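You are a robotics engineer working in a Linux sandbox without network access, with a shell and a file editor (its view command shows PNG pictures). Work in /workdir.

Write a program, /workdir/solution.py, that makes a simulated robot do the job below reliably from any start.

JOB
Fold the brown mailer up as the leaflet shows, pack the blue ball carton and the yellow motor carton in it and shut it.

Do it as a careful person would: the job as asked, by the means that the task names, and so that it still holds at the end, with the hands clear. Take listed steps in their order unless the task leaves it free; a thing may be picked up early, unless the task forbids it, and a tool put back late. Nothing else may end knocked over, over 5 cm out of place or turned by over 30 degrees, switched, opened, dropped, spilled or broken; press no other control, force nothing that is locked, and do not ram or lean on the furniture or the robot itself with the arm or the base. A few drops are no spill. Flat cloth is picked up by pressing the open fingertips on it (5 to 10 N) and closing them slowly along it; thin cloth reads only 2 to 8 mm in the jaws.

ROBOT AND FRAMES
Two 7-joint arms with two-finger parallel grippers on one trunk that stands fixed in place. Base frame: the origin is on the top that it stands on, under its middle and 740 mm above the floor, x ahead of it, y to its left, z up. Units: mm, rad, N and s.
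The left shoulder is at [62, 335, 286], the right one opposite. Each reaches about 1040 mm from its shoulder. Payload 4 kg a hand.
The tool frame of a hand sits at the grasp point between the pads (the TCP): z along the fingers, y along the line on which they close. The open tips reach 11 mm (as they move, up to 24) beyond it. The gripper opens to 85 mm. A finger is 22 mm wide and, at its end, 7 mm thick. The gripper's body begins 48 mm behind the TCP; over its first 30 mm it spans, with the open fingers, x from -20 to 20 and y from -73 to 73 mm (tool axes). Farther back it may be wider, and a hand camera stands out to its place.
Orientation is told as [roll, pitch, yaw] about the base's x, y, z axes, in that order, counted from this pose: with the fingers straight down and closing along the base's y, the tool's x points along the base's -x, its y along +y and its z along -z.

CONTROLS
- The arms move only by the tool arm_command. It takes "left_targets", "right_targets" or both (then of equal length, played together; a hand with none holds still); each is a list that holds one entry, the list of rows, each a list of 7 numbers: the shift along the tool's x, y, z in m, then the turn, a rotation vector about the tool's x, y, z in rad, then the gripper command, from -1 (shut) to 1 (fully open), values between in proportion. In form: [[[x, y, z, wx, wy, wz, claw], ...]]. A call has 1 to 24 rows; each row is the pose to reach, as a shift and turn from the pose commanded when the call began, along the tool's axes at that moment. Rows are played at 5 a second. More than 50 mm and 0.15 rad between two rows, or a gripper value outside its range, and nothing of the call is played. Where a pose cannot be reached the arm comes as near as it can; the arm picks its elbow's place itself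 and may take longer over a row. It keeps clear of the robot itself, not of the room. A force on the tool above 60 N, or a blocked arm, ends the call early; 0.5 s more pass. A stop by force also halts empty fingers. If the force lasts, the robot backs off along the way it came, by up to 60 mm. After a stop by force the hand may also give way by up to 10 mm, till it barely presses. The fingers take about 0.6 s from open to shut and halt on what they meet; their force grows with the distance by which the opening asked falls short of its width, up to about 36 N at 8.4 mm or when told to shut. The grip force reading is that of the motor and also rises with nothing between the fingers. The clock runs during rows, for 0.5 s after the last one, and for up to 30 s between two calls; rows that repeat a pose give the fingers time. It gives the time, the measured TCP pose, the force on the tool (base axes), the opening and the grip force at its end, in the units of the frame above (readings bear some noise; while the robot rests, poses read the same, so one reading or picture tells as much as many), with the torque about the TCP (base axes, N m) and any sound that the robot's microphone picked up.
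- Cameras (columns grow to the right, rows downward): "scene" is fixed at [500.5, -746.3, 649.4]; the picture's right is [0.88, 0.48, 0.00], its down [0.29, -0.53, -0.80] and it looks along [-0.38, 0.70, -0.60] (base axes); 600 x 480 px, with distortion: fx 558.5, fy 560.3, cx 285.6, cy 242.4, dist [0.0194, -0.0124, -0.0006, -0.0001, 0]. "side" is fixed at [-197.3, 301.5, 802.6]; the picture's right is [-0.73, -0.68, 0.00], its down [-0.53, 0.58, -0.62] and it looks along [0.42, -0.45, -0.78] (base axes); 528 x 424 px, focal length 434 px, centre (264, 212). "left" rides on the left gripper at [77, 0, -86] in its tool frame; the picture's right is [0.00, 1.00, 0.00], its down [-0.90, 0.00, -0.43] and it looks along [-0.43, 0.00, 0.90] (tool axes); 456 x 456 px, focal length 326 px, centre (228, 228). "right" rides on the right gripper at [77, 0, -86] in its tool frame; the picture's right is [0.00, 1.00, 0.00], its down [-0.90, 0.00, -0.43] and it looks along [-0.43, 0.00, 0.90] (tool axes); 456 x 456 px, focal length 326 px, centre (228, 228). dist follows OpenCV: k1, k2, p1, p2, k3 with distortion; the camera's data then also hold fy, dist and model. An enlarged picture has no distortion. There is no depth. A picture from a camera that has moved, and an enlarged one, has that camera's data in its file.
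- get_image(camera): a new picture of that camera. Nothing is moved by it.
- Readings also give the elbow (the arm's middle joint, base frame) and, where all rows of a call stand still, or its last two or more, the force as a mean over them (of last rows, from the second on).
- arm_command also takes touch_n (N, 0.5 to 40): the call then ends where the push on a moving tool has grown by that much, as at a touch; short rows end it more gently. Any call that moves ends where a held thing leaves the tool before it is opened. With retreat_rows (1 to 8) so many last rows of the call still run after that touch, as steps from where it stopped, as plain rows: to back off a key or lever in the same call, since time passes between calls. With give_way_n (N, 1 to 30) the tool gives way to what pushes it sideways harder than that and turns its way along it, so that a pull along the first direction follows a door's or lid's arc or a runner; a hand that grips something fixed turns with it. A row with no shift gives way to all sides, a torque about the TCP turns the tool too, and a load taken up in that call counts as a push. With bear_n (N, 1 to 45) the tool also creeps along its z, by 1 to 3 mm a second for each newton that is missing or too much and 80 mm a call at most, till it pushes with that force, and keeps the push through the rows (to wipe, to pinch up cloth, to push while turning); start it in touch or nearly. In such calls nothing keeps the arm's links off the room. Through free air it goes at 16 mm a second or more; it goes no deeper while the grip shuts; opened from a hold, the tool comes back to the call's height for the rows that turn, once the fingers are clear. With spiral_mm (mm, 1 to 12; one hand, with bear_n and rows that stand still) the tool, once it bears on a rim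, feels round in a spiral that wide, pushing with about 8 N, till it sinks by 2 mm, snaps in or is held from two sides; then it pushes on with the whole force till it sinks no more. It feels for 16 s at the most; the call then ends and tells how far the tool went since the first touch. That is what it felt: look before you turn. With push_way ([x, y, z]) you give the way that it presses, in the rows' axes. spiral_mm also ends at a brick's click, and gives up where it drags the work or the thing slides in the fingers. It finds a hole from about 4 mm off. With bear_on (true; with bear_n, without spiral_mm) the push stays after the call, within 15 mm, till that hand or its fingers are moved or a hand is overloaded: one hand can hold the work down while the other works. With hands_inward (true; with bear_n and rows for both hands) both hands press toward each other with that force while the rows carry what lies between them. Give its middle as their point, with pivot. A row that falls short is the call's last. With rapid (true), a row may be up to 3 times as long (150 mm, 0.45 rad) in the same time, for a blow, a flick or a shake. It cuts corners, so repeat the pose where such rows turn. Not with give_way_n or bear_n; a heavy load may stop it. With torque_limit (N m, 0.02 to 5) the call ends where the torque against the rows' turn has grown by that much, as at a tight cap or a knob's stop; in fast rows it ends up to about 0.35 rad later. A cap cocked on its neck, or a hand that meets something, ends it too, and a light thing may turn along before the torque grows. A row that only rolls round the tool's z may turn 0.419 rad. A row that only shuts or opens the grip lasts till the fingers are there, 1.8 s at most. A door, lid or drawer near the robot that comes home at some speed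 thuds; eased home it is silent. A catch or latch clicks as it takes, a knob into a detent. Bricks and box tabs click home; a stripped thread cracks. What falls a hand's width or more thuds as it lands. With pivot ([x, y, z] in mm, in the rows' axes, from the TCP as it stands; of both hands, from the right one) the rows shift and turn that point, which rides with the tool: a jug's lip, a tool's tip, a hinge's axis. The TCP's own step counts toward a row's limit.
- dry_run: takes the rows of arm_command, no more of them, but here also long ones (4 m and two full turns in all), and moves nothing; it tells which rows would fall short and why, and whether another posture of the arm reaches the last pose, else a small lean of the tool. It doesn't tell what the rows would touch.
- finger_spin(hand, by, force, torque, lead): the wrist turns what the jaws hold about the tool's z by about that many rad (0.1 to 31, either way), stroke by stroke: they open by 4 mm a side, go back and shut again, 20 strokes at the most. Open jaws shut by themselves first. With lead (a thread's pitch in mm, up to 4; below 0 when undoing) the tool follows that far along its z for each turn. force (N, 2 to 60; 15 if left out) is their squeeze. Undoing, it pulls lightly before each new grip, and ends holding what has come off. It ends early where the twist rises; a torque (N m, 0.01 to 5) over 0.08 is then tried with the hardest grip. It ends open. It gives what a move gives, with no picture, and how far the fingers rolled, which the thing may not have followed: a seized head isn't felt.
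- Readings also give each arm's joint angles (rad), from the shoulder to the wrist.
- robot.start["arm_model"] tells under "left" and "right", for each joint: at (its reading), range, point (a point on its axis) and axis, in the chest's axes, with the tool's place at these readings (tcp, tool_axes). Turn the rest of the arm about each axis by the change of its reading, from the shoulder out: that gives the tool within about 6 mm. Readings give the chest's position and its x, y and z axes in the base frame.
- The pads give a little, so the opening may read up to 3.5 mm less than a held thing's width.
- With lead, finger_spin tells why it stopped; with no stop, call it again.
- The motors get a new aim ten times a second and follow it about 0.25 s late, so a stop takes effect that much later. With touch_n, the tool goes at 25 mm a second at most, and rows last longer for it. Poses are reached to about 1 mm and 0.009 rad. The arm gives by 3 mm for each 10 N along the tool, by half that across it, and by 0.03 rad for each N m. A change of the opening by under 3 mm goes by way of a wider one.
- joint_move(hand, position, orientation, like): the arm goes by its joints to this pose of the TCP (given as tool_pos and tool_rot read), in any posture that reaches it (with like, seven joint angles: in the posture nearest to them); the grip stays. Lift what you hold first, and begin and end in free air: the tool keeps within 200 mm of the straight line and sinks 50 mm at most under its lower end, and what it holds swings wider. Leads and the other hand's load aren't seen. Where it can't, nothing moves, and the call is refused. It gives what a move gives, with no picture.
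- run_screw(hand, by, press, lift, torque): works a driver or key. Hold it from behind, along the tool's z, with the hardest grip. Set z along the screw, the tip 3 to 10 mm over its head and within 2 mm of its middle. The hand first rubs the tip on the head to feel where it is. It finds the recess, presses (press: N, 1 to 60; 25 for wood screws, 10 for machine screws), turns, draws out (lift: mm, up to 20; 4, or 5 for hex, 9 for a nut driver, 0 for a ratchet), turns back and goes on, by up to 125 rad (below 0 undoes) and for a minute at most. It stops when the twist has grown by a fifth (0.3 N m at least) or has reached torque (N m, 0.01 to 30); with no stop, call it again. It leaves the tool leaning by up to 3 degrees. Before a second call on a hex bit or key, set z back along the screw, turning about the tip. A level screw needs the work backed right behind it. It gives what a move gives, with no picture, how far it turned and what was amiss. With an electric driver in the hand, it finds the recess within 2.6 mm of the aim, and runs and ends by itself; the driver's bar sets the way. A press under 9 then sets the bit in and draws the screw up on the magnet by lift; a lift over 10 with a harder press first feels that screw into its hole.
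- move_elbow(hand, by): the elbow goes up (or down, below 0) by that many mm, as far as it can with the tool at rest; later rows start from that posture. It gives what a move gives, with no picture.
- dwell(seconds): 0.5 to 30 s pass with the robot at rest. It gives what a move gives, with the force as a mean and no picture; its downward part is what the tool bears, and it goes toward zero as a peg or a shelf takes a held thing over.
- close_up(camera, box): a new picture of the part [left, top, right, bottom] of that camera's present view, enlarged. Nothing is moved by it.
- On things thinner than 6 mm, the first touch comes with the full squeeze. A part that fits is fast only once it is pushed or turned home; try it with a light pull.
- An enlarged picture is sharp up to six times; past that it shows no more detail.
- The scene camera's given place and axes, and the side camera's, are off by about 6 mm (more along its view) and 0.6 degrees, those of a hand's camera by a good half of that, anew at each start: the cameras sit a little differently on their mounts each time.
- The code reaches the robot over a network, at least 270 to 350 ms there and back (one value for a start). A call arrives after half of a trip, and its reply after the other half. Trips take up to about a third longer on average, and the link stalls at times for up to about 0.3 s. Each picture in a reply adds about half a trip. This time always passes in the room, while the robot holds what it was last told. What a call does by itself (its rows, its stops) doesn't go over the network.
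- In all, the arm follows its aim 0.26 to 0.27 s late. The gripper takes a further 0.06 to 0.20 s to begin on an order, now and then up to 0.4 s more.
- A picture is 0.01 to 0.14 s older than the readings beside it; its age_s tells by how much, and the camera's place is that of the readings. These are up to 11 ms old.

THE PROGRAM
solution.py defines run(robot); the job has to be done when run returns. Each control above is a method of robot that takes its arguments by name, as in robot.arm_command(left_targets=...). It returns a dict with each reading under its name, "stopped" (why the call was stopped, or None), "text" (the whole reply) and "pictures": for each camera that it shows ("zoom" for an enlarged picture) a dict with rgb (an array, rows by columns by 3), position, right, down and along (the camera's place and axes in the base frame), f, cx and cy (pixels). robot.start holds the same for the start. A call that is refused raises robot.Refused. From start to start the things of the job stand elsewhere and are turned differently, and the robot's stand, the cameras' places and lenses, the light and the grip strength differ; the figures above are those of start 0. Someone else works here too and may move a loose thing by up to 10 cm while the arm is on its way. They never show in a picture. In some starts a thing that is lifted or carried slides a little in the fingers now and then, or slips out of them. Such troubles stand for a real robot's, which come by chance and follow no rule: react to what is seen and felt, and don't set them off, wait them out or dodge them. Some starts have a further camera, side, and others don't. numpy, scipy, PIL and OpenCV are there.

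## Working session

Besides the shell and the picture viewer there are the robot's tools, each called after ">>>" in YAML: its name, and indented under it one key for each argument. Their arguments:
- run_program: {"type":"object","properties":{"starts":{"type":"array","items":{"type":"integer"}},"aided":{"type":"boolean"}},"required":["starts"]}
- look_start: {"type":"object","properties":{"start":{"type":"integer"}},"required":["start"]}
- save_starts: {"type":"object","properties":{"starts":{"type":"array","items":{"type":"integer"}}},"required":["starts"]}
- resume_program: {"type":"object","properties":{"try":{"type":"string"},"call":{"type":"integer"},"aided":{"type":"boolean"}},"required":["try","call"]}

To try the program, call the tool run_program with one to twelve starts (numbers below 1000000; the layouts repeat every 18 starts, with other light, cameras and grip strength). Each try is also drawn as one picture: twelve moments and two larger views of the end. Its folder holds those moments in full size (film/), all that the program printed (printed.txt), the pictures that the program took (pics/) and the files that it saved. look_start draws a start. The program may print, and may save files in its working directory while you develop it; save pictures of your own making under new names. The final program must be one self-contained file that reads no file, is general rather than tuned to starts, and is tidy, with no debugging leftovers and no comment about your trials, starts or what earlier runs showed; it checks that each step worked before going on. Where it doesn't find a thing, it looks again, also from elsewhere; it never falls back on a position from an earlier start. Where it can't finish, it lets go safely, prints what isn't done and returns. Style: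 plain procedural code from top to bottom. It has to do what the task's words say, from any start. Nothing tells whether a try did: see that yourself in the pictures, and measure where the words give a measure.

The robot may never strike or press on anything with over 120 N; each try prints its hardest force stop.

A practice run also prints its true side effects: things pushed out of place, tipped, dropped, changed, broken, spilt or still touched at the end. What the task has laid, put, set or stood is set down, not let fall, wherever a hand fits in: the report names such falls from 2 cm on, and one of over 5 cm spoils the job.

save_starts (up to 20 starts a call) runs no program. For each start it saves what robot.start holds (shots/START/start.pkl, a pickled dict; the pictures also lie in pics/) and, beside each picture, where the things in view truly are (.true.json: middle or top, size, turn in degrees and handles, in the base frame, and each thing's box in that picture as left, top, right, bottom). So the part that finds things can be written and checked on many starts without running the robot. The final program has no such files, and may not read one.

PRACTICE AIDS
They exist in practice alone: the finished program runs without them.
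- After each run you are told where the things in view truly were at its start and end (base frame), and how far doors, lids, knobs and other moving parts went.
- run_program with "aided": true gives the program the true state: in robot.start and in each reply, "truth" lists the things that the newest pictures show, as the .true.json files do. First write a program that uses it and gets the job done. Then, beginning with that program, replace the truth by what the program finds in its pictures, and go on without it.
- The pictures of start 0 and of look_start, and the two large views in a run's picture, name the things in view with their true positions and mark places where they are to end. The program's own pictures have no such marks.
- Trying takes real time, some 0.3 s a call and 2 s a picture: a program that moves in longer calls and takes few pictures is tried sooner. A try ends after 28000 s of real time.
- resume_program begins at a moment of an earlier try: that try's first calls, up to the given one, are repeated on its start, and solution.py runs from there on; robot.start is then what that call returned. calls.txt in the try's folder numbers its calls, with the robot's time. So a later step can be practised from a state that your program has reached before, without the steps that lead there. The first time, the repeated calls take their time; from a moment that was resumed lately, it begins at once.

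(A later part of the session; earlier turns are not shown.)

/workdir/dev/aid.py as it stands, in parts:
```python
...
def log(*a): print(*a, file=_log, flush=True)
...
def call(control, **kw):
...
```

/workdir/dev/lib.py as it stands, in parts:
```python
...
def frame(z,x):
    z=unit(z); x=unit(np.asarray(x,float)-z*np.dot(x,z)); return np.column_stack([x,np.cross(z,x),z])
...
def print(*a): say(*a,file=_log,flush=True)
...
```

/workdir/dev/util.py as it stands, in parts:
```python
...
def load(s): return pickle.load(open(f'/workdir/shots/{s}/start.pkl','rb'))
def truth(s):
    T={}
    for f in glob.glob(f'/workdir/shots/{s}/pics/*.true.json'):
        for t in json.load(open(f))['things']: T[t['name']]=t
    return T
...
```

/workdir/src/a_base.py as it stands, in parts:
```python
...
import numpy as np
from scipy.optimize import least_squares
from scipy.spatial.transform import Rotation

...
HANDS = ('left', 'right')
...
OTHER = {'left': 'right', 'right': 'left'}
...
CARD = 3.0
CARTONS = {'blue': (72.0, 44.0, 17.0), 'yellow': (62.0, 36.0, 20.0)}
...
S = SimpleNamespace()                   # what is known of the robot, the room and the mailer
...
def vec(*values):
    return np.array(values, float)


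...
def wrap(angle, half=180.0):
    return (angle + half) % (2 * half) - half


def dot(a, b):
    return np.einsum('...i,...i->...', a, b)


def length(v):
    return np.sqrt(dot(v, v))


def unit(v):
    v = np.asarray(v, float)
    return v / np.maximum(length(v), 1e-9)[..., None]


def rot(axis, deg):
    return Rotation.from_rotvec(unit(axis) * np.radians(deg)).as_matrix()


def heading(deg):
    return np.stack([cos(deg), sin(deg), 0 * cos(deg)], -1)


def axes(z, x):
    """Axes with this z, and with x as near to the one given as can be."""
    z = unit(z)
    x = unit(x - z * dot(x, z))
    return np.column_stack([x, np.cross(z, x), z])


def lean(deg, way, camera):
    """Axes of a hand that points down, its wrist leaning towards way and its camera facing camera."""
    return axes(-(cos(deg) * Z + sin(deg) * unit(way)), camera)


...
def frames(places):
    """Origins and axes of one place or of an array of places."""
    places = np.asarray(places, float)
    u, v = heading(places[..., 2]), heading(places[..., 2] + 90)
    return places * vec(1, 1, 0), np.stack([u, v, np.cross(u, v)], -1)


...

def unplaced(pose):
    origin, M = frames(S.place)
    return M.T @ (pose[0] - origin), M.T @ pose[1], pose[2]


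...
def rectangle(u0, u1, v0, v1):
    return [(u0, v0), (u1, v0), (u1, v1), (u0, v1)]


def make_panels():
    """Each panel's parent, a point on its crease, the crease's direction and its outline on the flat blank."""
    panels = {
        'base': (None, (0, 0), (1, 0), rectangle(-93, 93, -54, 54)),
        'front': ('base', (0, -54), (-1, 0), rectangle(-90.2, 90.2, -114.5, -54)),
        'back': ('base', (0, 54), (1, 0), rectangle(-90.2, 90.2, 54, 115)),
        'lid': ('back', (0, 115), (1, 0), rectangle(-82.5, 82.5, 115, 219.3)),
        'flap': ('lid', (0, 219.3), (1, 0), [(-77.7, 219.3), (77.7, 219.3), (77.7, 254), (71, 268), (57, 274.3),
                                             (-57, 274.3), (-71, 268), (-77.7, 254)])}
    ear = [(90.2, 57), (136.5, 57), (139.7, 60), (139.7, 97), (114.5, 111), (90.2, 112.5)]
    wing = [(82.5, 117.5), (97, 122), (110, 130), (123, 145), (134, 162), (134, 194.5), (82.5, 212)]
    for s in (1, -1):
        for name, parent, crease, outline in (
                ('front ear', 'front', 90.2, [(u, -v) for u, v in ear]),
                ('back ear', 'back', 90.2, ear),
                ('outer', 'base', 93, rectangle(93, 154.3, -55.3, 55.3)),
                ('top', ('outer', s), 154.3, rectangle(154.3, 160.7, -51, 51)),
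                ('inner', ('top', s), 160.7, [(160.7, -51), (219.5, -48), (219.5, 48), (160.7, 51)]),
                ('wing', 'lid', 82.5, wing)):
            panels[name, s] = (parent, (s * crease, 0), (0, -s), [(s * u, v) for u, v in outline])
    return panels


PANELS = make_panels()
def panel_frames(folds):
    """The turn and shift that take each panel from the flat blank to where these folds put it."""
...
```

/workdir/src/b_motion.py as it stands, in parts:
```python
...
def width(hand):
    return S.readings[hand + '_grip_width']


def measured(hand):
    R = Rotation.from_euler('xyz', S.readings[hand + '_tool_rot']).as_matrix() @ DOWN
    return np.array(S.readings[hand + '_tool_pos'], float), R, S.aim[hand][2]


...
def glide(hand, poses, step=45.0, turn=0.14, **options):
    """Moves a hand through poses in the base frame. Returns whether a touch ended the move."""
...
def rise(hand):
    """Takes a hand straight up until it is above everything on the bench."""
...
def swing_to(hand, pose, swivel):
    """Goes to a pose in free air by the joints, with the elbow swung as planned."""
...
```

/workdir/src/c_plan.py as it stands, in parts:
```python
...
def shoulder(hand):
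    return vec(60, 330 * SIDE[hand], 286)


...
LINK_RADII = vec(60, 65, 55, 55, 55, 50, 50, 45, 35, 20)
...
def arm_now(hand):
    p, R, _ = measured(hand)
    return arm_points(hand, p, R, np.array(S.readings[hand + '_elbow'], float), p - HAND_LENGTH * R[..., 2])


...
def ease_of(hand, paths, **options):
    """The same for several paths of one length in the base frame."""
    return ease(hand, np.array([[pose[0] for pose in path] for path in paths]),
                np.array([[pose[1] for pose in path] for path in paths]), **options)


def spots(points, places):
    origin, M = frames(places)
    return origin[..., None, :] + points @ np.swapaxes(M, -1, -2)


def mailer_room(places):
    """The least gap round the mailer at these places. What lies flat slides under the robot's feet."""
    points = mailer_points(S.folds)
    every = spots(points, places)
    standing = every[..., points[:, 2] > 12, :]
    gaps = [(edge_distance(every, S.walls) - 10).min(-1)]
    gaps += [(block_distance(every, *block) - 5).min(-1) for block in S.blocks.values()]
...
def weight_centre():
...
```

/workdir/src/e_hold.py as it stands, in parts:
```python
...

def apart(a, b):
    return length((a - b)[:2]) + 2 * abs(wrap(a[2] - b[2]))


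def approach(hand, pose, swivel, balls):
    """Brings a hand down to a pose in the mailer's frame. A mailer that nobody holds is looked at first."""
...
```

View /workdir/start0/pics/000_scene.png

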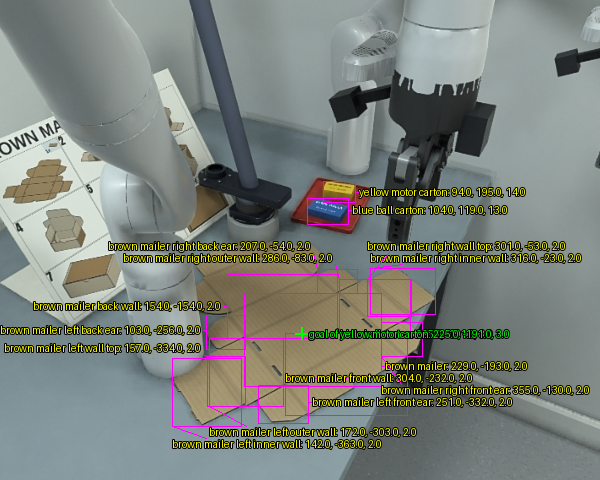

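```bash
cd /workdir; ls shots/0 shots/0/pics; python3 -c "
import json
d=json.load(open('shots/0/pics/000_scene.true.json'))
print(json.dumps(d)[:3500])
"
```

```text
shots/0:
pics
start.pkl

shots/0/pics:
000_left.json
000_left.png
000_left.true.json
000_right.json
000_right.png
000_right.true.json
000_scene.json
000_scene.png
000_scene.true.json
000_side.json
000_side.png
000_side.true.json
{"time_s": 0.0, "things": [{"name": "brown mailer", "centre": [229.0, -193.0, 2.0], "size": [186.0, 108.0, 3.0], "yaw": 63.0, "tilt": 0, "foot_top_z": [0.0, 3.0], "box": [244, 293, 381, 386]}, {"name": "blue ball carton", "centre": [104.0, 119.0, 13.0], "size": [72.0, 44.0, 17.0], "yaw": 3.0, "tilt": 0, "foot_top_z": [4.0, 21.0], "box": [307, 198, 348, 224]}, {"name": "brown mailer inside", "top": [225.0, -191.0, 3.0], "size": [142.0, 81.0], "yaw": 63.0}, {"name": "yellow motor carton", "centre": [94.0, 195.0, 14.0], "size": [62.0, 36.0, 20.0], "yaw": 12.0, "tilt": 0, "foot_top_z": [4.0, 24.0], "box": [323, 181, 355, 202]}, {"name": "brown mailer front wall", "centre": [304.0, -232.0, 2.0], "moves": "turns", "axis": [-0.46, -0.89, 0.0], "pivot": [277.0, -218.0, 2.0], "now": -0.0, "shut_open": [90.0, 0.0], "box": [285, 333, 407, 415]}, {"name": "brown mailer left front ear", "centre": [251.0, -332.0, 2.0], "handles": [[239.0, -347.0, 2.0]], "moves": "turns", "axis": [-0.89, 0.46, 0.0], "pivot": [264.0, -312.0, 2.0], "now": -0.0, "shut_open": [90.0, 0.0], "box": [258, 385, 308, 423]}, {"name": "brown mailer right front ear", "centre": [355.0, -130.0, 2.0], "handles": [[360.0, -112.0, 2.0]], "moves": "turns", "axis": [0.89, -0.46, 0.0], "pivot": [346.0, -152.0, 2.0], "now": -0.0, "shut_open": [90.0, 0.0], "box": [381, 322, 422, 356]}, {"name": "brown mailer right inner wall", "centre":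 [316.0, -23.0, 2.0], "handles": [[326.0, -3.0, 2.0]], "moves": "turns", "axis": [0.89, -0.46, 0.0], "pivot": [303.0, -50.0, 2.0], "now": -0.0, "shut_open": [90.0, 0.0], "box": [370, 268, 435, 314]}, {"name": "brown mailer left outer wall", "centre": [172.0, -303.0, 2.0], "moves": "turns", "axis": [-0.89, 0.46, 0.0], "pivot": [186.0, -276.0, 2.0], "now": 0.0, "shut_open": [90.0, 0.0], "box": [209, 338, 283, 406]}, {"name": "brown mailer right outer wall", "centre": [286.0, -83.0, 2.0], "moves": "turns", "axis": [0.89, -0.46, 0.0], "pivot": [272.0, -110.0, 2.0], "now": 0.0, "shut_open": [90.0, 0.0], "box": [339, 279, 410, 332]}, {"name": "brown mailer right wall top", "centre": [301.0, -53.0, 2.0], "moves": "turns", "axis": [0.89, -0.46, 0.0], "pivot": [299.0, -56.0, 2.0], "now": -0.0, "shut_open": [90.0, 0.0], "box": [367, 279, 411, 316]}, {"name": "brown mailer left wall top", "centre": [157.0, -334.0, 2.0], "moves": "turns", "axis": [-0.89, 0.46, 0.0], "pivot": [158.0, -330.0, 2.0], "now": -0.0, "shut_open": [90.0, 0.0], "box": [207, 356, 245, 406]}, {"name": "brown mailer back wall", "centre": [154.0, -154.0, 2.0], "moves": "turns", "axis": [0.46, 0.89, 0.0], "pivot": [181.0, -168.0, 2.0], "now": -0.0, "shut_open": [90.0, 0.0], "box": [227, 274, 337, 338]}, {"name": "brown mailer left inner wall", "centre": [142.0, -363.0, 2.0], "handles": [[131.0, -383.0, 2.0]], "moves": "turns", "axis": [-0.89, 0.46, 0.0], "pivot": [155.0, -336.0, 2.0], "now": -0.0, "shut_open": [90.0, 0.0], "box": [172, 358, 241, 426]}, {"name": "brown mailer left back ear", "centre": [103.0, -256.0, 2.0], "handles": [[98.0, -274.0, 2.0]], "moves": "turns", "axis": [-0.89, 0.46, 0.0], "pivot": [112.0, -234.0, 2.0], "now": 0.0, "shut_open": [90.0, 0.0], "box": [206, 315, 245, 349]}, {"name": "brown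 mailer right back ear", "centre": [207.0, -54.0, 2.0], "handles": [[219.0, -40.0, 2.0]], "moves": "turns", "axis": [0.89, -0.46, 0.0], "pivot": [194.0, -74.0, 2.0], "now": 0.0, "shut_open": [90.0, 0.0], "box": [317, 269, 357, 293]}]}
```

```bash
cd /workdir; cp -r src /tmp/src_ctx4; python3 - <<'E'
import re
p='src/a_base.py'; s=open(p).read()
s=s.replace("""                ('wing', 'lid', 82.5, wing)):
""","""                ('front tab', ('inner', s), 219.5, rectangle(219.5, 222.5, -37.5, -19)),
                ('back tab', ('inner', s), 219.5, rectangle(219.5, 222.5, 19, 37.5)),
                ('wing', 'lid', 82.5, wing)):
""")
s=s.replace("from scipy.optimize import least_squares\n","")
s=s.replace("""def rot(axis, deg):
    return Rotation.from_rotvec(unit(axis) * np.radians(deg)).as_matrix()
""","""def rot(axis, deg):
    return cv2.Rodrigues(unit(axis) * np.radians(deg))[0]
""")
s=s.replace("""def axes(z, x):""","""def bearing(v):
    return np.degrees(np.arctan2(v[..., 1], v[..., 0]))


def grid(*ranges):
    return np.stack(np.meshgrid(*ranges, indexing='ij'), -1).reshape(-1, len(ranges)).astype(float)


def axes(z, x):""")
s=s.replace("""def unplaced(pose):""","""def spots(points, places):
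    \"\"\"Where points of a thing lie when it stands at these places.\"\"\"
    origin, M = frames(places)
    return origin[..., None, :] + points @ np.swapaxes(M, -1, -2)


def apart(a, b):
    return length((a - b)[..., :2]) + 2 * np.abs(wrap((a - b)[..., 2]))


def unplaced(pose):""")
open(p,'w').write(s)
p='src/c_plan.py'; s=open(p).read()
s=s.replace("""def spots(points, places):
    origin, M = frames(places)
    return origin[..., None, :] + points @ np.swapaxes(M, -1, -2)


""","")
open(p,'w').write(s)
p='src/e_hold.py'; s=open(p).read()
s=s.replace("""def apart(a, b):
    return length((a - b)[:2]) + 2 * abs(wrap(a[2] - b[2]))


""","")
open(p,'w').write(s)
E
cat > src/d1_views.py <<'E'


# ---------------------------------------------------------------- cameras

EYE = vec(77, 0, -86)                   # a hand's camera in the tool frame
EYE_AXES = np.column_stack([V, vec(-0.902, 0, -0.431), vec(-0.431, 0, 0.902)])
FIXTURES = np.array([(0, 0, z, 24) for z in range(80, 1100, 30)] + [(0, 0, 25, 55), (35, 0, 65, 45), (-45, 0, 65, 45)]
                    + [(60, 330 * s, z, 58) for s in (1, -1) for z in range(20, 340, 40)], float)


def arm_balls(hand):
    """Middles and radii of balls that cover an arm, and of those that cover its fingers."""
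    p, R, _ = measured(hand)
    chain = np.column_stack([arm_now(hand), LINK_RADII + 4])
    chain = np.vstack([2 * chain[0] - chain[1], chain])
    fingers = [[*(p + R @ vec(0, s * (width(hand) / 2 + out), back)), radius] for s in (1, -1)
               for back, out, radius in ((10, 4, 14), (-8, 7, 16), (-26, 12, 20), (-48, 8, 26))]
    return np.vstack([np.linspace(chain[i], chain[i + 1], 4)[:3] for i in range(8)] + [chain[8:10]]), np.array(fingers)


def view_of(name, picture):
    """A picture with its camera's data and the balls that hide things from it.

    Its tint holds the logarithms of red over green and of green over blue, which shade leaves unchanged."""
    balls = [FIXTURES]
    for hand in HANDS:
        arm, fingers = arm_balls(hand)
        balls += [arm[:16] if hand == name else arm, fingers]
    light = np.log(cv2.GaussianBlur(picture['rgb'].astype(np.float32), (0, 0), 0.7) + 4)
    return SimpleNamespace(
        name=name, rgb=picture['rgb'], tint=light[..., :2] - light[..., 1:], eye=np.array(picture['position'], float),
        R=np.column_stack([picture['right'], picture['down'], picture['along']]),
        focal=vec(picture['f'], picture.get('fy', picture['f'])), centre=vec(picture['cx'], picture['cy']),
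        dist=np.array(picture.get('dist', np.zeros(5)), float), balls=np.vstack(balls))


def take_view(name):
    return view_of(name, call('get_image', camera=name)['pictures'][name])


def pixels(view, points, mount=None):
    """Where points appear in a picture; mount is the small shift and turn by which the camera sits wrongly."""
    mount = S.mounts[view.name] if mount is None else mount
    ahead = (points - view.eye) @ (view.R @ rot(mount[3:], length(mount[3:]))) + mount[:3]
    xy = ahead[..., :2] / np.maximum(ahead[..., 2:], 1)
    r2, (k1, k2, p1, p2, k3) = np.minimum(dot(xy, xy), 1.5)[..., None], view.dist
    xy = xy * (1 + r2 * (k1 + r2 * (k2 + r2 * k3)) + 2 * (xy @ vec(p2, p1))[..., None]) + r2 * vec(p2, p1)
    return xy * view.focal + view.centre - 0.5


def framed(view, at):
    return ((at > 1) & (at < vec(*view.rgb.shape[1::-1]) - 2)).all(-1)


def hidden(eye, points, balls):
    """Which points lie behind one of the balls."""
    to_balls = balls[:, :3] - eye
    nearest = unit(points - eye) @ to_balls.T
    along = np.clip(nearest, 0, length(points - eye)[..., None])
    return (dot(to_balls, to_balls) - 2 * along * nearest + along ** 2 < balls[:, 3] ** 2).any(-1)


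def seen(view, points):
    return framed(view, pixels(view, points)) & ~hidden(view.eye, points, view.balls)


def read(image, at):
    """An image's values at these pixels."""
    column, row = np.moveaxis(np.clip(at.round(), 0, vec(*image.shape[1::-1]) - 1).astype(int), -1, 0)
    return image[row, column]


def coloured(tint, kind):
    """Which tints are those of the mailer, of a carton or of the tray."""
    red, green = tint[..., 0], tint[..., 1]
    if kind == 'mailer':
        return (red > 0.03) & (red < 0.34) & (green > 0.1) & (green < 0.6) & (red + green > 0.24)
    if kind == 'blue':
        return red + green < -0.5
    if kind == 'yellow':
        return (green > 0.65) & (red < 0.35) & (red > -0.1)
    return (red > 0.42) & (green < 0.4)


def strength(tint, kind):
    """A measure that falls steadily from the colour of a thing to the colours round it."""
    red, green = tint[..., 0], tint[..., 1]
    if kind == 'mailer':
        return np.clip(red + green, -0.3, 0.6)
    return np.clip(-red - green, -0.6, 0.9) if kind == 'blue' else np.clip(green - red / 2, -0.2, 0.9)


def share_seen(hand, pose, points):
    """The share of these points that a hand's camera would see from a pose."""
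    eye = pose[0] + pose[1] @ EYE
    x, y, z = ((points - eye) @ pose[1] @ EYE_AXES).T
    in_picture = (np.abs(x) < 0.66 * z) & (y > -0.66 * z) & (y < 0.3 * z)
    return np.mean(in_picture & ~hidden(eye, points, np.vstack([FIXTURES, *arm_balls(OTHER[hand])])))


def gap_to_other(hand, balls):
    """The least gap between an arm, hand included, along each of several paths and the other arm as it stands."""
    distance = length(balls[..., None, :] - arm_now(OTHER[hand]))
    return (distance - LINK_RADII[:, None] - LINK_RADII).min((-1, -2, -3))


def go_and_see(points, earlier=()):
    """Takes a free hand to where it sees these points from a new side. Returns its picture in a list."""
    options, target = [], points.mean(0) * vec(1, 1, 0)
    for hand in (hand for hand in HANDS if hand != S.holder):
        poses = []
        for distance, turn, top in product((60, 160, 260), range(0, 360, 20), (1, -1)):
            way = heading(turn)
            R = lean(np.degrees(np.arctan2(distance, 400)) - 14 * top, way, top * way)
            poses.append((target + way * distance + Z * 400 - R @ EYE, R, S.aim[hand][2]))
        margin, swivel, balls = ease_of(hand, [[pose] for pose in poses])
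        for i in np.flatnonzero((margin > 15) & (gap_to_other(hand, balls) > 40)):
            p, R, _ = poses[i]
            novelty = min([length(p + R @ EYE - view.eye) for view in earlier] + [250]) / 250
            way = length(p - S.aim[hand][0]) / 2000 + (3 - np.trace(R.T @ S.aim[hand][1])) / 30
            options.append((share_seen(hand, poses[i], points) * novelty - way, hand, poses[i], swivel[i]))
    for _, hand, pose, swivel in sorted(options, key=lambda option: -option[0])[:3]:
        try:
            rise(hand)
            swing_to(hand, pose, swivel)
            return [take_view(hand)]
        except Failed:
            continue
    return []


def pan(hand):
    """Pictures all round from one spot near the flat blank, taken as the upright hand rolls."""
    middle = spots(weight_centre()[None], S.place)[0]
    points = middle + grid(range(-400, 401, 40), range(-400, 401, 40), [380])
    points = points[(length((points - shoulder(hand))[:, :2]) > 300) & (length(points[:, :2]) > 180)]
    paths = [[(p, lean(0, U, heading(bearing(p - shoulder(hand)) + turn)), 85.0) for turn in range(-150, 151, 60)]
             for p in points]
    margin, swivel, balls = ease_of(hand, paths, swivels=(0, -20))
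    margin = np.minimum(margin, gap_to_other(hand, balls) - 30)
    best = np.argmax(np.minimum(margin, 15) - length((points - middle)[:, :2]) / 100)
    path = min(paths[best], paths[best][::-1], key=lambda path: -np.trace(path[0][1].T @ S.aim[hand][1]))
    rise(hand)
    swing_to(hand, path[0], swivel[best])
    views = []
    for pose in path:
        glide(hand, [pose, pose, pose], turn=0.14)
        views.append(take_view(hand))
    return views
E
cat > src/d2_fit.py <<'E'


# ---------------------------------------------------------------- matching shapes to pictures

def make_solid(outline, height):
    """The bounding planes of an upright prism, and points along its edges with the edges' directions."""
    corners = np.array([(u, v, 0.0) for u, v in outline])
    sides = np.roll(corners, -1, 0) - corners
    normals = unit(np.cross(sides, Z))
    normals *= np.sign(dot(normals, corners - corners.mean(0)))[:, None]
    points, ways = [], []
    for corner, side in zip(corners, sides):
        count = int(round(length(side) / 10))
        for k, z in product(range(count), (0, height)):
            points.append(corner + side * (k + 0.5) / count + z * Z)
            ways.append(unit(side))
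    return SimpleNamespace(normals=np.vstack([normals, Z, -Z]), offsets=np.r_[dot(normals, corners), height, 0],
                           points=np.array(points), ways=np.array(ways))


def block_solid(long, wide, high):
    return {'whole': make_solid(rectangle(-long / 2, long / 2, -wide / 2, wide / 2), high)}


SHAPES = {'mailer': {name: make_solid(panel[3], CARD) for name, panel in PANELS.items()},
          **{name: block_solid(*size) for name, size in CARTONS.items()}}


def posed(kind, place, folds):
    """A thing's solids, each with its turn and shift in the base frame."""
    origin, M = frames(place)
    parts = panel_frames(folds) if kind == 'mailer' else {'whole': (np.eye(3), CARD * Z)}
    return [(SHAPES[kind][name], M @ R, origin + M @ t) for name, (R, t) in parts.items()]


def edge_points(solids):
    return np.vstack([solid.points @ R.T + t for solid, R, t in solids])


def covered(eye, points, solids, depth=np.inf):
    """Which rays from the eye through the points meet a solid, within depth times the point's distance."""
    met = np.zeros(len(points), bool)
    for solid, R, t in solids:
        normals = solid.normals @ R.T
        rate = normals @ (points - eye).T + 1e-9
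        crossing = (solid.offsets + normals @ (t - eye))[:, None] / rate
        met |= np.where(rate < 0, crossing, 0).max(0) < np.where(rate > 0, crossing, depth).min(0).clip(None, depth)
    return met


def silhouette(eye, solids):
    """The numbers of the edge points that lie on a thing's outline as seen from the eye, and their outward ways."""
    points = edge_points(solids)
    across = unit(np.cross(points - eye, np.vstack([solid.ways @ R.T for solid, R, _ in solids])))
    numbers, outward = np.tile(np.arange(len(points)), 2), np.vstack([across, -across])
    for offset in (0.2, 3.5, 7, -4):
        keep = covered(eye, points[numbers] + offset * outward, solids) == (offset < 0)
        numbers, outward = numbers[keep], outward[keep]
    return numbers, outward


def outline_in(view, kind, solids):
    """The same for the part of the outline that a picture shows, with the points themselves."""
    numbers, outward = silhouette(view.eye, solids)
    points = edge_points(solids)[numbers]
    keep = seen(view, points + 4 * outward) & seen(view, points - 4 * outward)
    if kind != 'mailer':
        keep &= ~covered(view.eye, points + 2 * outward + Z, posed('mailer', S.place, S.folds), 0.99)
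    return numbers[keep], outward[keep], points[keep]


def agreement(views, kind, place, folds):
    """How many points of a thing's outline the pictures bear out, and how many they show in all."""
    solids, good, count = posed(kind, place, folds), 0, 0
    for view in views:
        _, outward, points = outline_in(view, kind, solids)
        gap = np.maximum(3.5, 2.5 * length(points - view.eye) / view.focal[0])[:, None] * outward
        inside, outside = (coloured(read(view.tint, pixels(view, points + s * gap)), kind) for s in (-1, 1))
        good, count = good + np.sum(inside & ~outside), count + len(points)
    return good, count


def rank(views, kind, places, folds, slack):
    """These places for a thing, sorted by how well its outline, give or take slack, suits the pictures."""
    score, middle = np.zeros(len(places)), places.mean(0)
    origin, M = frames(middle)
    solids = posed(kind, np.zeros(3), folds)
    for view in views:
        numbers, outward = silhouette(M.T @ (view.eye - origin) if any(folds.values()) else 2000 * Z, solids)
        pick = np.linspace(0, len(numbers) - 1, 60).astype(int)
        points, outward = edge_points(solids)[numbers[pick]], outward[pick]
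        mask = np.pad(coloured(view.tint, kind)[1:-1, 1:-1], 1).astype(np.int8)
        for part in np.array_split(np.arange(len(places)), 1 + len(places) // 4000):
            inside, outside = (pixels(view, spots(points + s * slack * outward, places[part])) for s in (-1, 1))
            score[part] += ((read(mask, inside) - read(mask, outside)) * framed(view, outside)).sum(-1)
    return places[np.argsort(-score)]


def find_edges(view, kind, solids, reach):
    """Looks across each point of the outline, reach mm either way, for the step in colour.

    Returns the points' numbers, the pixels of the steps and the vectors that turn a miss in pixels into mm."""
    numbers, outward, points = outline_in(view, kind, solids)
    if not len(numbers):
        return numbers, np.zeros((0, 2)), np.zeros((0, 2))
    at = pixels(view, points)
    across = pixels(view, points + outward) - at
    along = unit(pixels(view, points + np.cross(outward, unit(points - view.eye))) - at)
    across -= along * dot(across, along)[:, None]
    span = np.maximum(reach * length(across), 2.5)
    offsets = np.arange(-int(span.max()) - 4, int(span.max()) + 4.1, 0.5)
    line = (at[:, None] + offsets[:, None] * unit(across)[:, None]).astype(np.float32)
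    tint = cv2.remap(view.tint, line, None, cv2.INTER_LINEAR, borderMode=cv2.BORDER_REPLICATE)
    level = strength(tint, kind)
    step = cv2.filter2D(level, -1, np.float32([[1, 2, 2, 2, 1, 0, -1, -2, -2, -2, -1]]) / 8)
    valid = coloured(np.roll(tint, 5, 1), kind) & ~coloured(np.roll(tint, -5, 1), kind)
    merit = np.where(valid & (np.abs(offsets) <= span[:, None]), step * (1 - 0.3 * np.abs(offsets) / span[:, None]), 0)
    best = merit.argmax(1)
    weights = np.maximum(step, 1e-6) ** 3 * (np.abs(offsets - offsets[best][:, None]) <= 2)
    found = at + (weights @ offsets / weights.sum(1))[:, None] * unit(across)
    keep = merit.max(1) > 0.08
    return numbers[keep], found[keep], (across / dot(across, across)[:, None])[keep]


def fit(views, kind, place, folds, leeway, reaches, cameras=()):
    """Adjusts a thing's place, the folds named in leeway and the mounts of these cameras to the pictures."""
    def unpack(x):
        mounts = dict(zip(cameras, x[3 + len(leeway):].reshape(-1, 6)))
        return x[:3], {**folds, **dict(zip(leeway, x[3:]))}, {**S.mounts, **mounts}

    def misses(x):
        at, angles, mounts = unpack(x)
        points = edge_points(posed(kind, at, angles))
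        return np.concatenate([dot(pixels(view, points[numbers], mounts[view.name]) - found, scale)
                               for view, (numbers, found, scale) in zip(views, edges)])

    x = np.concatenate([place, [folds.get(name, 0.0) for name in leeway]] + [S.mounts[name] for name in cameras])
    prior = np.r_[x[:3 + len(leeway)], np.zeros(6 * len(cameras))]
    stiffness = np.concatenate([[20, 20, 8], list(leeway.values())] + [[5, 5, 5, 0.5, 0.5, 0.5]] * len(cameras)) ** -2.0
    for reach in reaches:
        solids = posed(kind, *unpack(x)[:2])
        edges = [find_edges(view, kind, solids, reach) for view in views]
        trust = np.concatenate([np.full(len(edge[0]), 0.5 if view.name in HANDS else 0.05)
                                for view, edge in zip(views, edges)])
        miss, change = misses(x), np.zeros(len(x))
        slopes = np.column_stack([misses(x + 0.05 * unit_step) - miss for unit_step in np.eye(len(x))]) / 0.05
        for scale in np.geomspace(reach, max(1.0, reach / 5), 8):
            weights = trust / (1 + ((miss + slopes @ change) / scale) ** 2) ** 2
            normal = slopes.T @ (weights[:, None] * slopes) + np.diag(stiffness)
            change = -np.linalg.solve(normal, slopes.T @ (weights * miss) + stiffness * (x - prior))
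        x = x + change
        place, folds, S.mounts = unpack(x)
    good, count = agreement(views, kind, place, folds)
    doubt = np.sqrt(np.diag(np.linalg.inv(normal)))
    return SimpleNamespace(place=place, folds=folds, good=good, count=count, share=good / (count + 5),
                           doubt=length(doubt[:3] * vec(1, 1, 2)), fold_doubt=dict(zip(leeway, doubt[3:])))


def best_fit(views, kind, ranked, folds, leeway, reaches):
    """Fits a thing from the first few distinct places of a ranking and keeps the best result."""
    results = []
    while len(ranked) and len(results) < 4:
        results.append(fit(views, kind, ranked[0], folds, leeway, reaches))
        ranked = ranked[apart(ranked, ranked[0]) > 45]
    return max(results, key=lambda result: 1.5 * result.good - 0.5 * result.count, default=None)


def cells_of(views, kind, spacing, height):
    """The points of a level grid at which most pictures show the colour of a thing."""
    cells = grid(range(-600, 901, spacing), range(-900, 901, spacing), [height])
    votes = np.zeros(len(cells))
    for view in views:
        at = pixels(view, cells)
        votes += framed(view, at) * coloured(read(view.tint, at), kind)
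    return cells[votes >= max(1, votes.max() / 2)]


def search(views, kind):
    """Looks for the flat blank or a carton anywhere on the bench."""
    spacing, height, turns, slack = (24, 3, range(-180, 180, 8), 14) if kind == 'mailer' else (8, 14, range(0, 180, 15), 7)
    cells = cells_of(views, kind, spacing, height)
    if not len(cells):
        return None
    places = np.vstack([cells * vec(1, 1, 0) + turn * Z for turn in turns])
    return best_fit(views, kind, rank(views, kind, places, {}, slack), {}, {}, (1.5 * slack, slack, 6, 4))
E
cat > dev/vl.py <<'E'
import pickle, cv2, numpy as np, glob, os, sys, time
from types import SimpleNamespace
sys.path.insert(0, '/workdir/dev')
np.set_printoptions(suppress=True, precision=1, linewidth=200)
def tinted(v):
    light = np.log(cv2.GaussianBlur(v.rgb.astype(np.float32), (0, 0), 0.7) + 4); v.tint = light[..., :2] - light[..., 1:]; return v
def load_look(f):
    d = pickle.load(open(f, 'rb')); d['views'] = [tinted(SimpleNamespace(**{**v, 'rgb': cv2.imdecode(v['rgb'], 1)})) for v in d['views']]; return d
def sheet(ims, k=300, n=5, out='/tmp/a.png'):
    cells = []
    for im in ims:
        if im.ndim == 2: im = cv2.cvtColor(im, cv2.COLOR_GRAY2RGB)
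        s = k / max(im.shape[:2]); im = cv2.resize(im, None, fx=s, fy=s, interpolation=cv2.INTER_AREA); c = np.zeros((k, k, 3), np.uint8); c[:im.shape[0], :im.shape[1]] = im[:k, :k]; cells.append(c)
    while len(cells) % n: cells.append(cells[0] * 0)
    cv2.imwrite(out, np.vstack([np.hstack(cells[i:i + n]) for i in range(0, len(cells), n)])[:, :, ::-1])
exec(''.join(open(f).read() for f in sorted(glob.glob('/workdir/src/*.py'))))
def fresh():
    S.mounts = {n: np.zeros(6) for n in ('left', 'right', 'scene', 'side')}; S.folds = {}; S.holder = None; S.locked = []
def from_start(n):
    import util
    st = util.load(n); fresh(); S.readings = st; S.aim = {h: (0, 0, 85.) for h in HANDS}; S.aim = {h: measured(h) for h in HANDS}
    return [view_of(k, p) for k, p in st['pictures'].items()], util.truth(n)
def tplace(t): return vec(*t['centre'][:2], t['yaw'])
def overlay(view, kind, place, folds, reach=4):
    im = view.rgb.copy(); sol = posed(kind, place, folds)
    for p in pixels(view, outline_in(view, kind, sol)[2]): cv2.circle(im, tuple(p.round().astype(int).tolist()), 1, (255, 0, 0), -1)
    for p in find_edges(view, kind, sol, reach)[1]: cv2.circle(im, tuple(p.round().astype(int).tolist()), 1, (0, 255, 0), -1)
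    return im
E
cat > /tmp/v1.py <<'E'
exec(open('/workdir/dev/vl.py').read())
for n in range(18):
    views, T = from_start(n); t=time.time()
    r = search(views, 'mailer'); S.place=r.place
    out=f'{n} {len(views)} {wrap(r.place - tplace(T["brown mailer"]))} {r.good}/{r.count} d{r.doubt:.1f} {time.time()-t:.1f}s'
    for k,name in (('blue','blue ball carton'),('yellow','yellow motor carton')):
        t=time.time(); c=search(views,k)
        out+=f' | {k} '+('none' if c is None else f'{wrap(c.place-tplace(T[name]),90) if name in T else c.place} {c.good}/{c.count} d{c.doubt:.1f} {time.time()-t:.1f}s')
    print(out)
E
python3 /tmp/v1.py
```

```text
0 4 [-1.  -0.4 -0.3] 187/313 d0.6 0.8s | blue [-3.1 -0.6 -1.4] 27/44 d8.4 0.2s | yellow [-4.5 -1.2  1.8] 23/40 d9.7 0.2s
1 4 [-1.7  0.2  0.1] 267/364 d0.5 0.8s | blue [-3.2 12.7 -2.6] 34/44 d9.4 0.2s | yellow [-0.5 12.7  0.7] 35/39 d11.3 0.2s
2 4 [3.  0.7 0.1] 158/287 d0.6 0.8s | blue [-2.   0.8  0.5] 33/44 d2.3 0.2s | yellow [-1.5  0.2 -0.6] 28/37 d3.7 0.2s
3 4 [ 3.1 -4.3  0.5] 153/287 d1.3 1.4s | blue [ 2.1 -4.   3.7] 23/39 d10.6 0.2s | yellow [-6.2 33.3 -5.6] 20/34 d12.5 0.2s
4 4 [ -9.3 -19.9   0.1] 179/312 d1.1 1.3s | blue [-0.6 -1.2  0.4] 27/46 d2.1 0.2s | yellow [-0.7  0.9 -0.5] 29/57 d2.7 0.2s
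5 4 [ 1.3 -2.8  0.5] 186/352 d0.5 0.9s | blue [ 1.9 -4.4  0.3] 18/20 d4.1 0.2s | yellow [ 1.3 -4.2 -1.5] 15/41 d3.8 0.2s
6 4 [ 4.3  2.1 -1. ] 143/276 d1.0 0.7s | blue [ 5.5 -2.   1. ] 36/57 d3.0 0.2s | yellow [ 6.8 -4.   0.2] 44/59 d3.6 0.2s
7 4 [-4.1  0.6  0.3] 285/427 d0.6 0.9s | blue [ 3.5  0.9 -0.6] 43/66 d2.5 0.2s | yellow [ 2.6 -0.   0.5] 38/60 d3.4 0.2s
8 4 [ 0.3 -3.   1.2] 233/347 d0.6 0.8s | blue [-2.3 -2.3 -6.2] 18/25 d12.8 0.2s | yellow [-22.7  18.1 -15.7] 23/28 d14.9 0.2s
9 4 [ 4.5 -5.4 -0.1] 234/240 d0.9 1.0s | blue [ 3.   0.8 -0.1] 53/70 d2.3 0.2s | yellow [ 4.8 -1.9  2.1] 45/60 d3.8 0.2s
10 4 [ 0.2 -5.4 -0.7] 267/403 d1.1 0.9s | blue [ 2.2 -2.5 -1.5] 40/66 d3.1 0.2s | yellow [ 1.8 -2.5 -0.8] 19/42 d3.5 0.2s
11 4 [-9.7 21.7  0.6] 140/261 d1.8 0.8s | blue [0.5 9.  1. ] 38/49 d2.7 0.2s | yellow [ 0.6  8.4 -3.7] 20/22 d4.7 0.2s
12 4 [-0.4  2.8 -1.1] 179/273 d0.5 0.7s | blue [ 6.3 -8.  -3.8] 21/22 d8.7 0.2s | yellow [ 6.5 -9.6 -0.9] 11/20 d9.9 0.2s
13 4 [-3.2 -4.3  0.1] 235/276 d0.7 0.8s | blue [ 4.9  1.5 -0.4] 46/66 d2.1 0.2s | yellow [1.7 2.  0.2] 40/46 d2.7 0.2s
14 4 [ 3.5 -4.6 -0.6] 171/256 d1.6 1.1s | blue [ 5.2 -8.   1.6] 14/31 d13.6 0.2s | yellow [ 2.8 -6.  -7.3] 20/20 d12.8 0.2s
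15 4 [-148.3   -9.   -64.8] 42/306 d1.5 0.5s | blue [ 3.4 -3.8 39.9] 6/7 d18.1 0.2s | yellow [ -1.1  -6.8 -14. ] 8/9 d17.8 0.2s
16 4 [ 1.2 -3.4 -0.2] 251/372 d0.6 0.8s | blue [5.  2.7 1.2] 24/29 d7.4 0.2s | yellow [ 3.  -1.5  7. ] 10/11 d13.6 0.2s
17 4 [ 0.1 -2.8 -0.7] 319/386 d0.6 0.9s | blue [ 1.8  5.8 -3.4] 24/40 d12.0 0.2s | yellow [-7.5 -3.1 31.3] 20/31 d15.8 0.2s
```

```bash
cd /workdir; cat > /tmp/v2.py <<'E'
exec(open('/workdir/dev/vl.py').read())
ims=[]
for n in (4,11,15):
    views, T = from_start(n)
    p=tplace(T["brown mailer"]); r=fit(views,'mailer',p,{}, {}, (10,6,4)); print(n,[v.name for v in views], r.place-p, r.good, r.count)
    ims+=[overlay(v,'mailer',r.place,{},8) for v in views]
sheet(ims,380,4)
E
python3 /tmp/v2.py
```

```text
4 ['scene', 'right', 'left', 'side'] [3.9 4.3 0.7] 111 305
11 ['scene', 'right', 'left', 'side'] [2.  5.5 0.3] 110 239
15 ['scene', 'right', 'left', 'side'] [ -2.6 -13.5   0.2] 99 227
```

View /tmp/a.png

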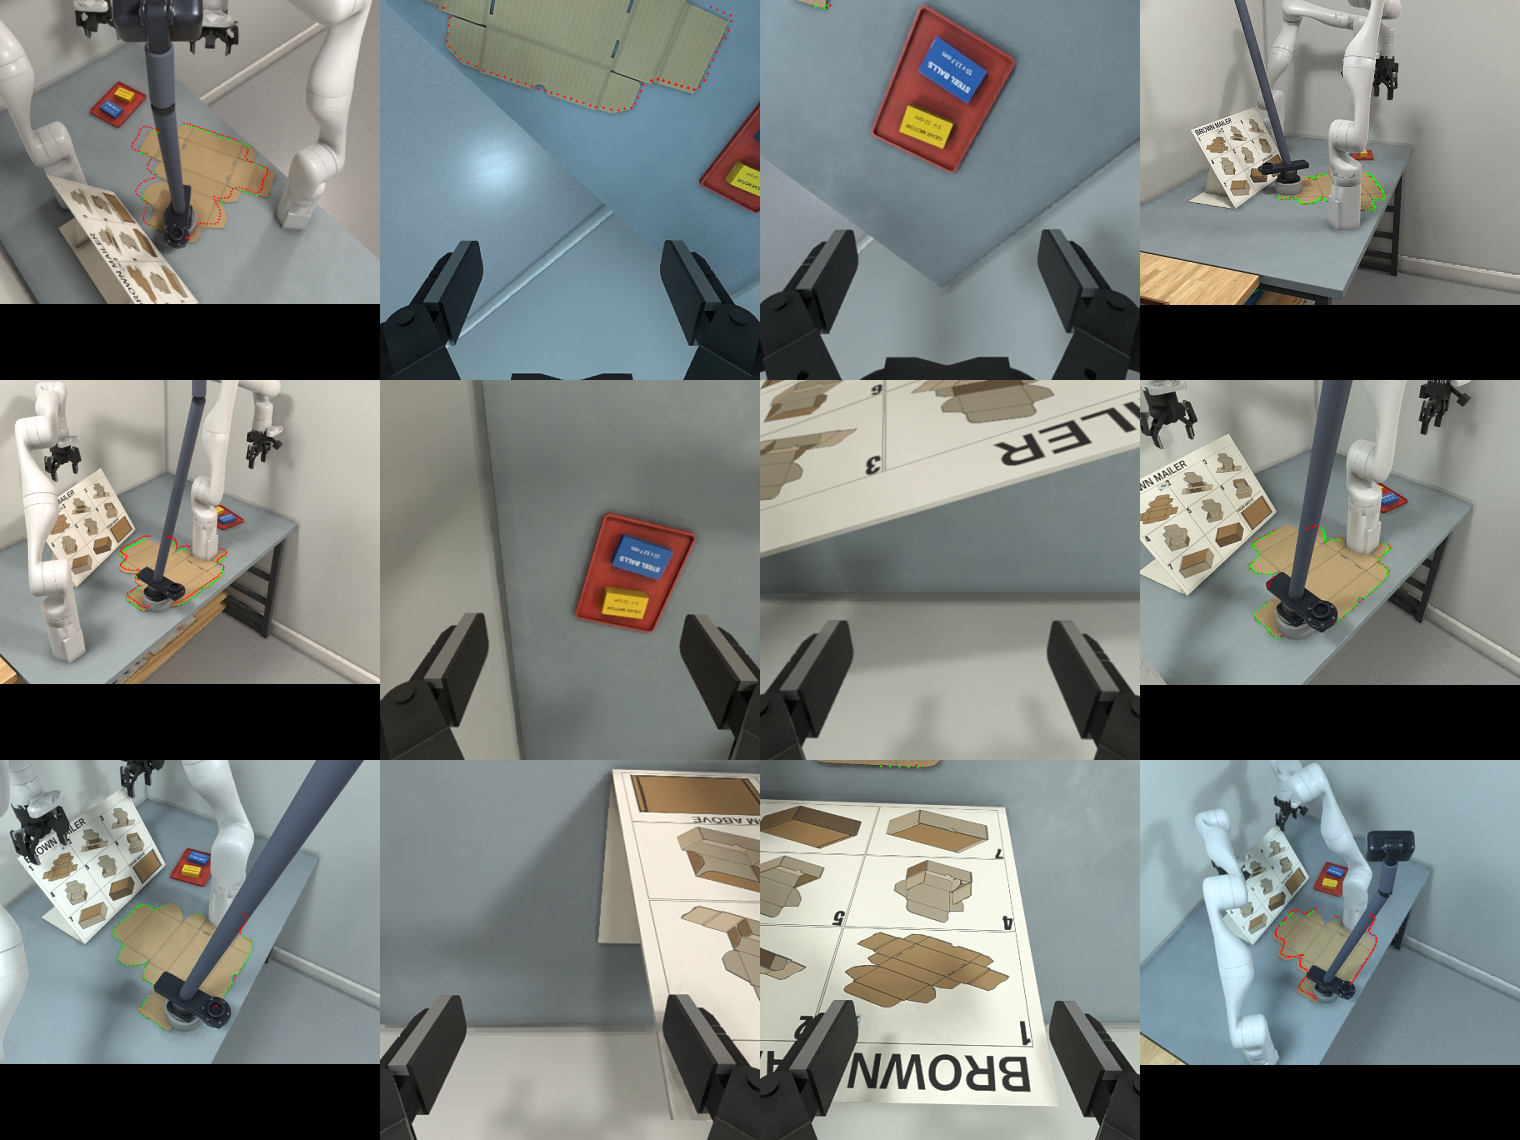

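```bash
cd /workdir; cat > /tmp/v3.py <<'E'
exec(open('/workdir/dev/vl.py').read())
np.set_printoptions(precision=2)
rows=[]
for n in range(18):
    views, T = from_start(n)
    p=tplace(T["brown mailer"])
    inner=spots(np.vstack([grid(range(-190,191,10),range(-30,31,10),[3]),grid(range(-60,61,10),range(-90,240,10),[3])]),p)
    for v in views:
        ok=seen(v,inner)
        t=v.tint[v.rgb.min(-1)>45]
        low=t[(np.abs(t).max(-1)<0.45)]
        H,xe,ye=np.histogram2d(low[:,0],low[:,1],bins=90,range=[[-.45,.45]]*2); H=cv2.GaussianBlur(H,(0,0),4); i,j=np.unravel_index(H.argmax(),H.shape); mode=vec(xe[i],ye[j])+.005
        med=np.median(low,0)
        card=np.median(read(v.tint,pixels(v,inner[ok])),0) if ok.sum()>30 else vec(np.nan,np.nan)
        rows.append([n,v.name in HANDS,*card,*med,*mode])
R=np.array(rows); ok=~np.isnan(R[:,2])
for nm,sel in (('fixed',ok&(R[:,1]==0)),('hand',ok&(R[:,1]==1))):
    r=R[sel]; print(nm,len(r))
    for lab,d in (('card',r[:,2:4]),('card-med',r[:,2:4]-r[:,4:6]),('card-mode',r[:,2:4]-r[:,6:8])):
        print(' ',lab,'mean',d.mean(0),'sd',d.std(0),'min',d.min(0),'max',d.max(0))
print(R[(R[:,0]==4)|(R[:,0]==15)|(R[:,0]==11)])
E
python3 /tmp/v3.py
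```

```text
fixed 36
  card mean [0.15 0.27] sd [0.04 0.04] min [0.01 0.21] max [0.21 0.39]
  card-med mean [0.16 0.27] sd [0.01 0.01] min [0.16 0.26] max [0.18 0.28]
  card-mode mean [0.17 0.27] sd [0.01 0.01] min [0.15 0.25] max [0.19 0.29]
hand 12
  card mean [0.13 0.27] sd [0.06 0.05] min [-0.05  0.18] max [0.2  0.36]
  card-med mean [0.15 0.27] sd [0.   0.01] min [0.15 0.25] max [0.16 0.29]
  card-mode mean [0.16 0.27] sd [0.01 0.01] min [0.15 0.25] max [0.17 0.29]
[[ 4.    0.    0.18  0.31  0.01  0.03  0.01  0.03]
 [ 4.    1.   -0.05  0.18 -0.2  -0.09 -0.21 -0.09]
 [ 4.    1.     nan   nan -0.12 -0.05 -0.11 -0.04]
 [ 4.    0.    0.16  0.3  -0.    0.04 -0.01  0.03]
 [11.    0.    0.18  0.31  0.02  0.06  0.03  0.05]
 [11.    1.     nan   nan -0.04  0.04 -0.03  0.04]
 [11.    1.     nan   nan -0.01  0.06 -0.01  0.07]
 [11.    0.    0.14  0.31 -0.02  0.05 -0.03  0.04]
 [15.    0.    0.09  0.25 -0.07 -0.01 -0.08 -0.01]
 [15.    1.     nan   nan  0.    0.04 -0.06  0.01]
 [15.    1.     nan   nan -0.    0.06 -0.01  0.07]
 [15.    0.    0.01  0.21 -0.14 -0.05 -0.15 -0.04]]
```

```bash
cd /workdir; cat > /tmp/v3.py <<'E'
exec(open('/workdir/dev/vl.py').read())
np.set_printoptions(precision=2)
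rows=[];oth={k:[] for k in ('blue','yellow','red')}
for n in range(18):
    views, T = from_start(n)
    p=tplace(T["brown mailer"])
    inner=spots(np.vstack([grid(range(-190,191,10),range(-30,31,10),[3]),grid(range(-60,61,10),range(-90,240,10),[3])]),p)
    for v in views:
        ok=seen(v,inner)
        t=cv2.blur(v.tint,(7,7))[v.rgb.min(-1)>45]; t=t[np.argsort(t.sum(-1))]; cast=np.median(t[len(t)//10:len(t)//3],0)
        card=np.median(read(v.tint,pixels(v,inner[ok])),0) if ok.sum()>30 else vec(np.nan,np.nan)
        rows.append([n,v.name in HANDS,*(card-cast)])
        for k in oth:
            m=cv2.erode(coloured(v.tint-cast,k).astype('u1'),np.ones((5,5)))>0
            m&=v.rgb.max(-1)>50
            if m.sum()>30: oth[k].append(np.median(v.tint[m],0)-cast)
R=np.array(rows); ok=~np.isnan(R[:,2])
for nm,d in (('fixed',R[ok&(R[:,1]==0),2:]),('hand',R[ok&(R[:,1]==1),2:]),*[(k,np.array(x)) for k,x in oth.items()]):
    print(' ',nm,len(d),'mean',d.mean(0),'sd',d.std(0),'min',d.min(0),'max',d.max(0), 'q',np.quantile(d,[.1,.9],axis=0).ravel())
E
python3 /tmp/v3.py
```

```text
  fixed 36 mean [0.2 0.3] sd [0.02 0.01] min [0.16 0.26] max [0.24 0.32] q [0.17 0.28 0.23 0.31]
  hand 12 mean [0.17 0.28] sd [0.02 0.01] min [0.16 0.26] max [0.22 0.31] q [0.16 0.27 0.19 0.3 ]
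  blue 37 mean [-0.47 -0.39] sd [0.35 0.23] min [-2.51 -0.49] max [-0.32  0.97] q [-0.52 -0.46 -0.35 -0.39]
  yellow 39 mean [0.22 1.22] sd [0.03 0.16] min [0.14 0.72] max [0.26 1.52] q [0.18 1.06 0.25 1.45]
  red 48 mean [0.95 0.15] sd [0.1  0.03] min [0.59 0.1 ] max [1.06 0.19] q [0.81 0.12 1.04 0.19]
```

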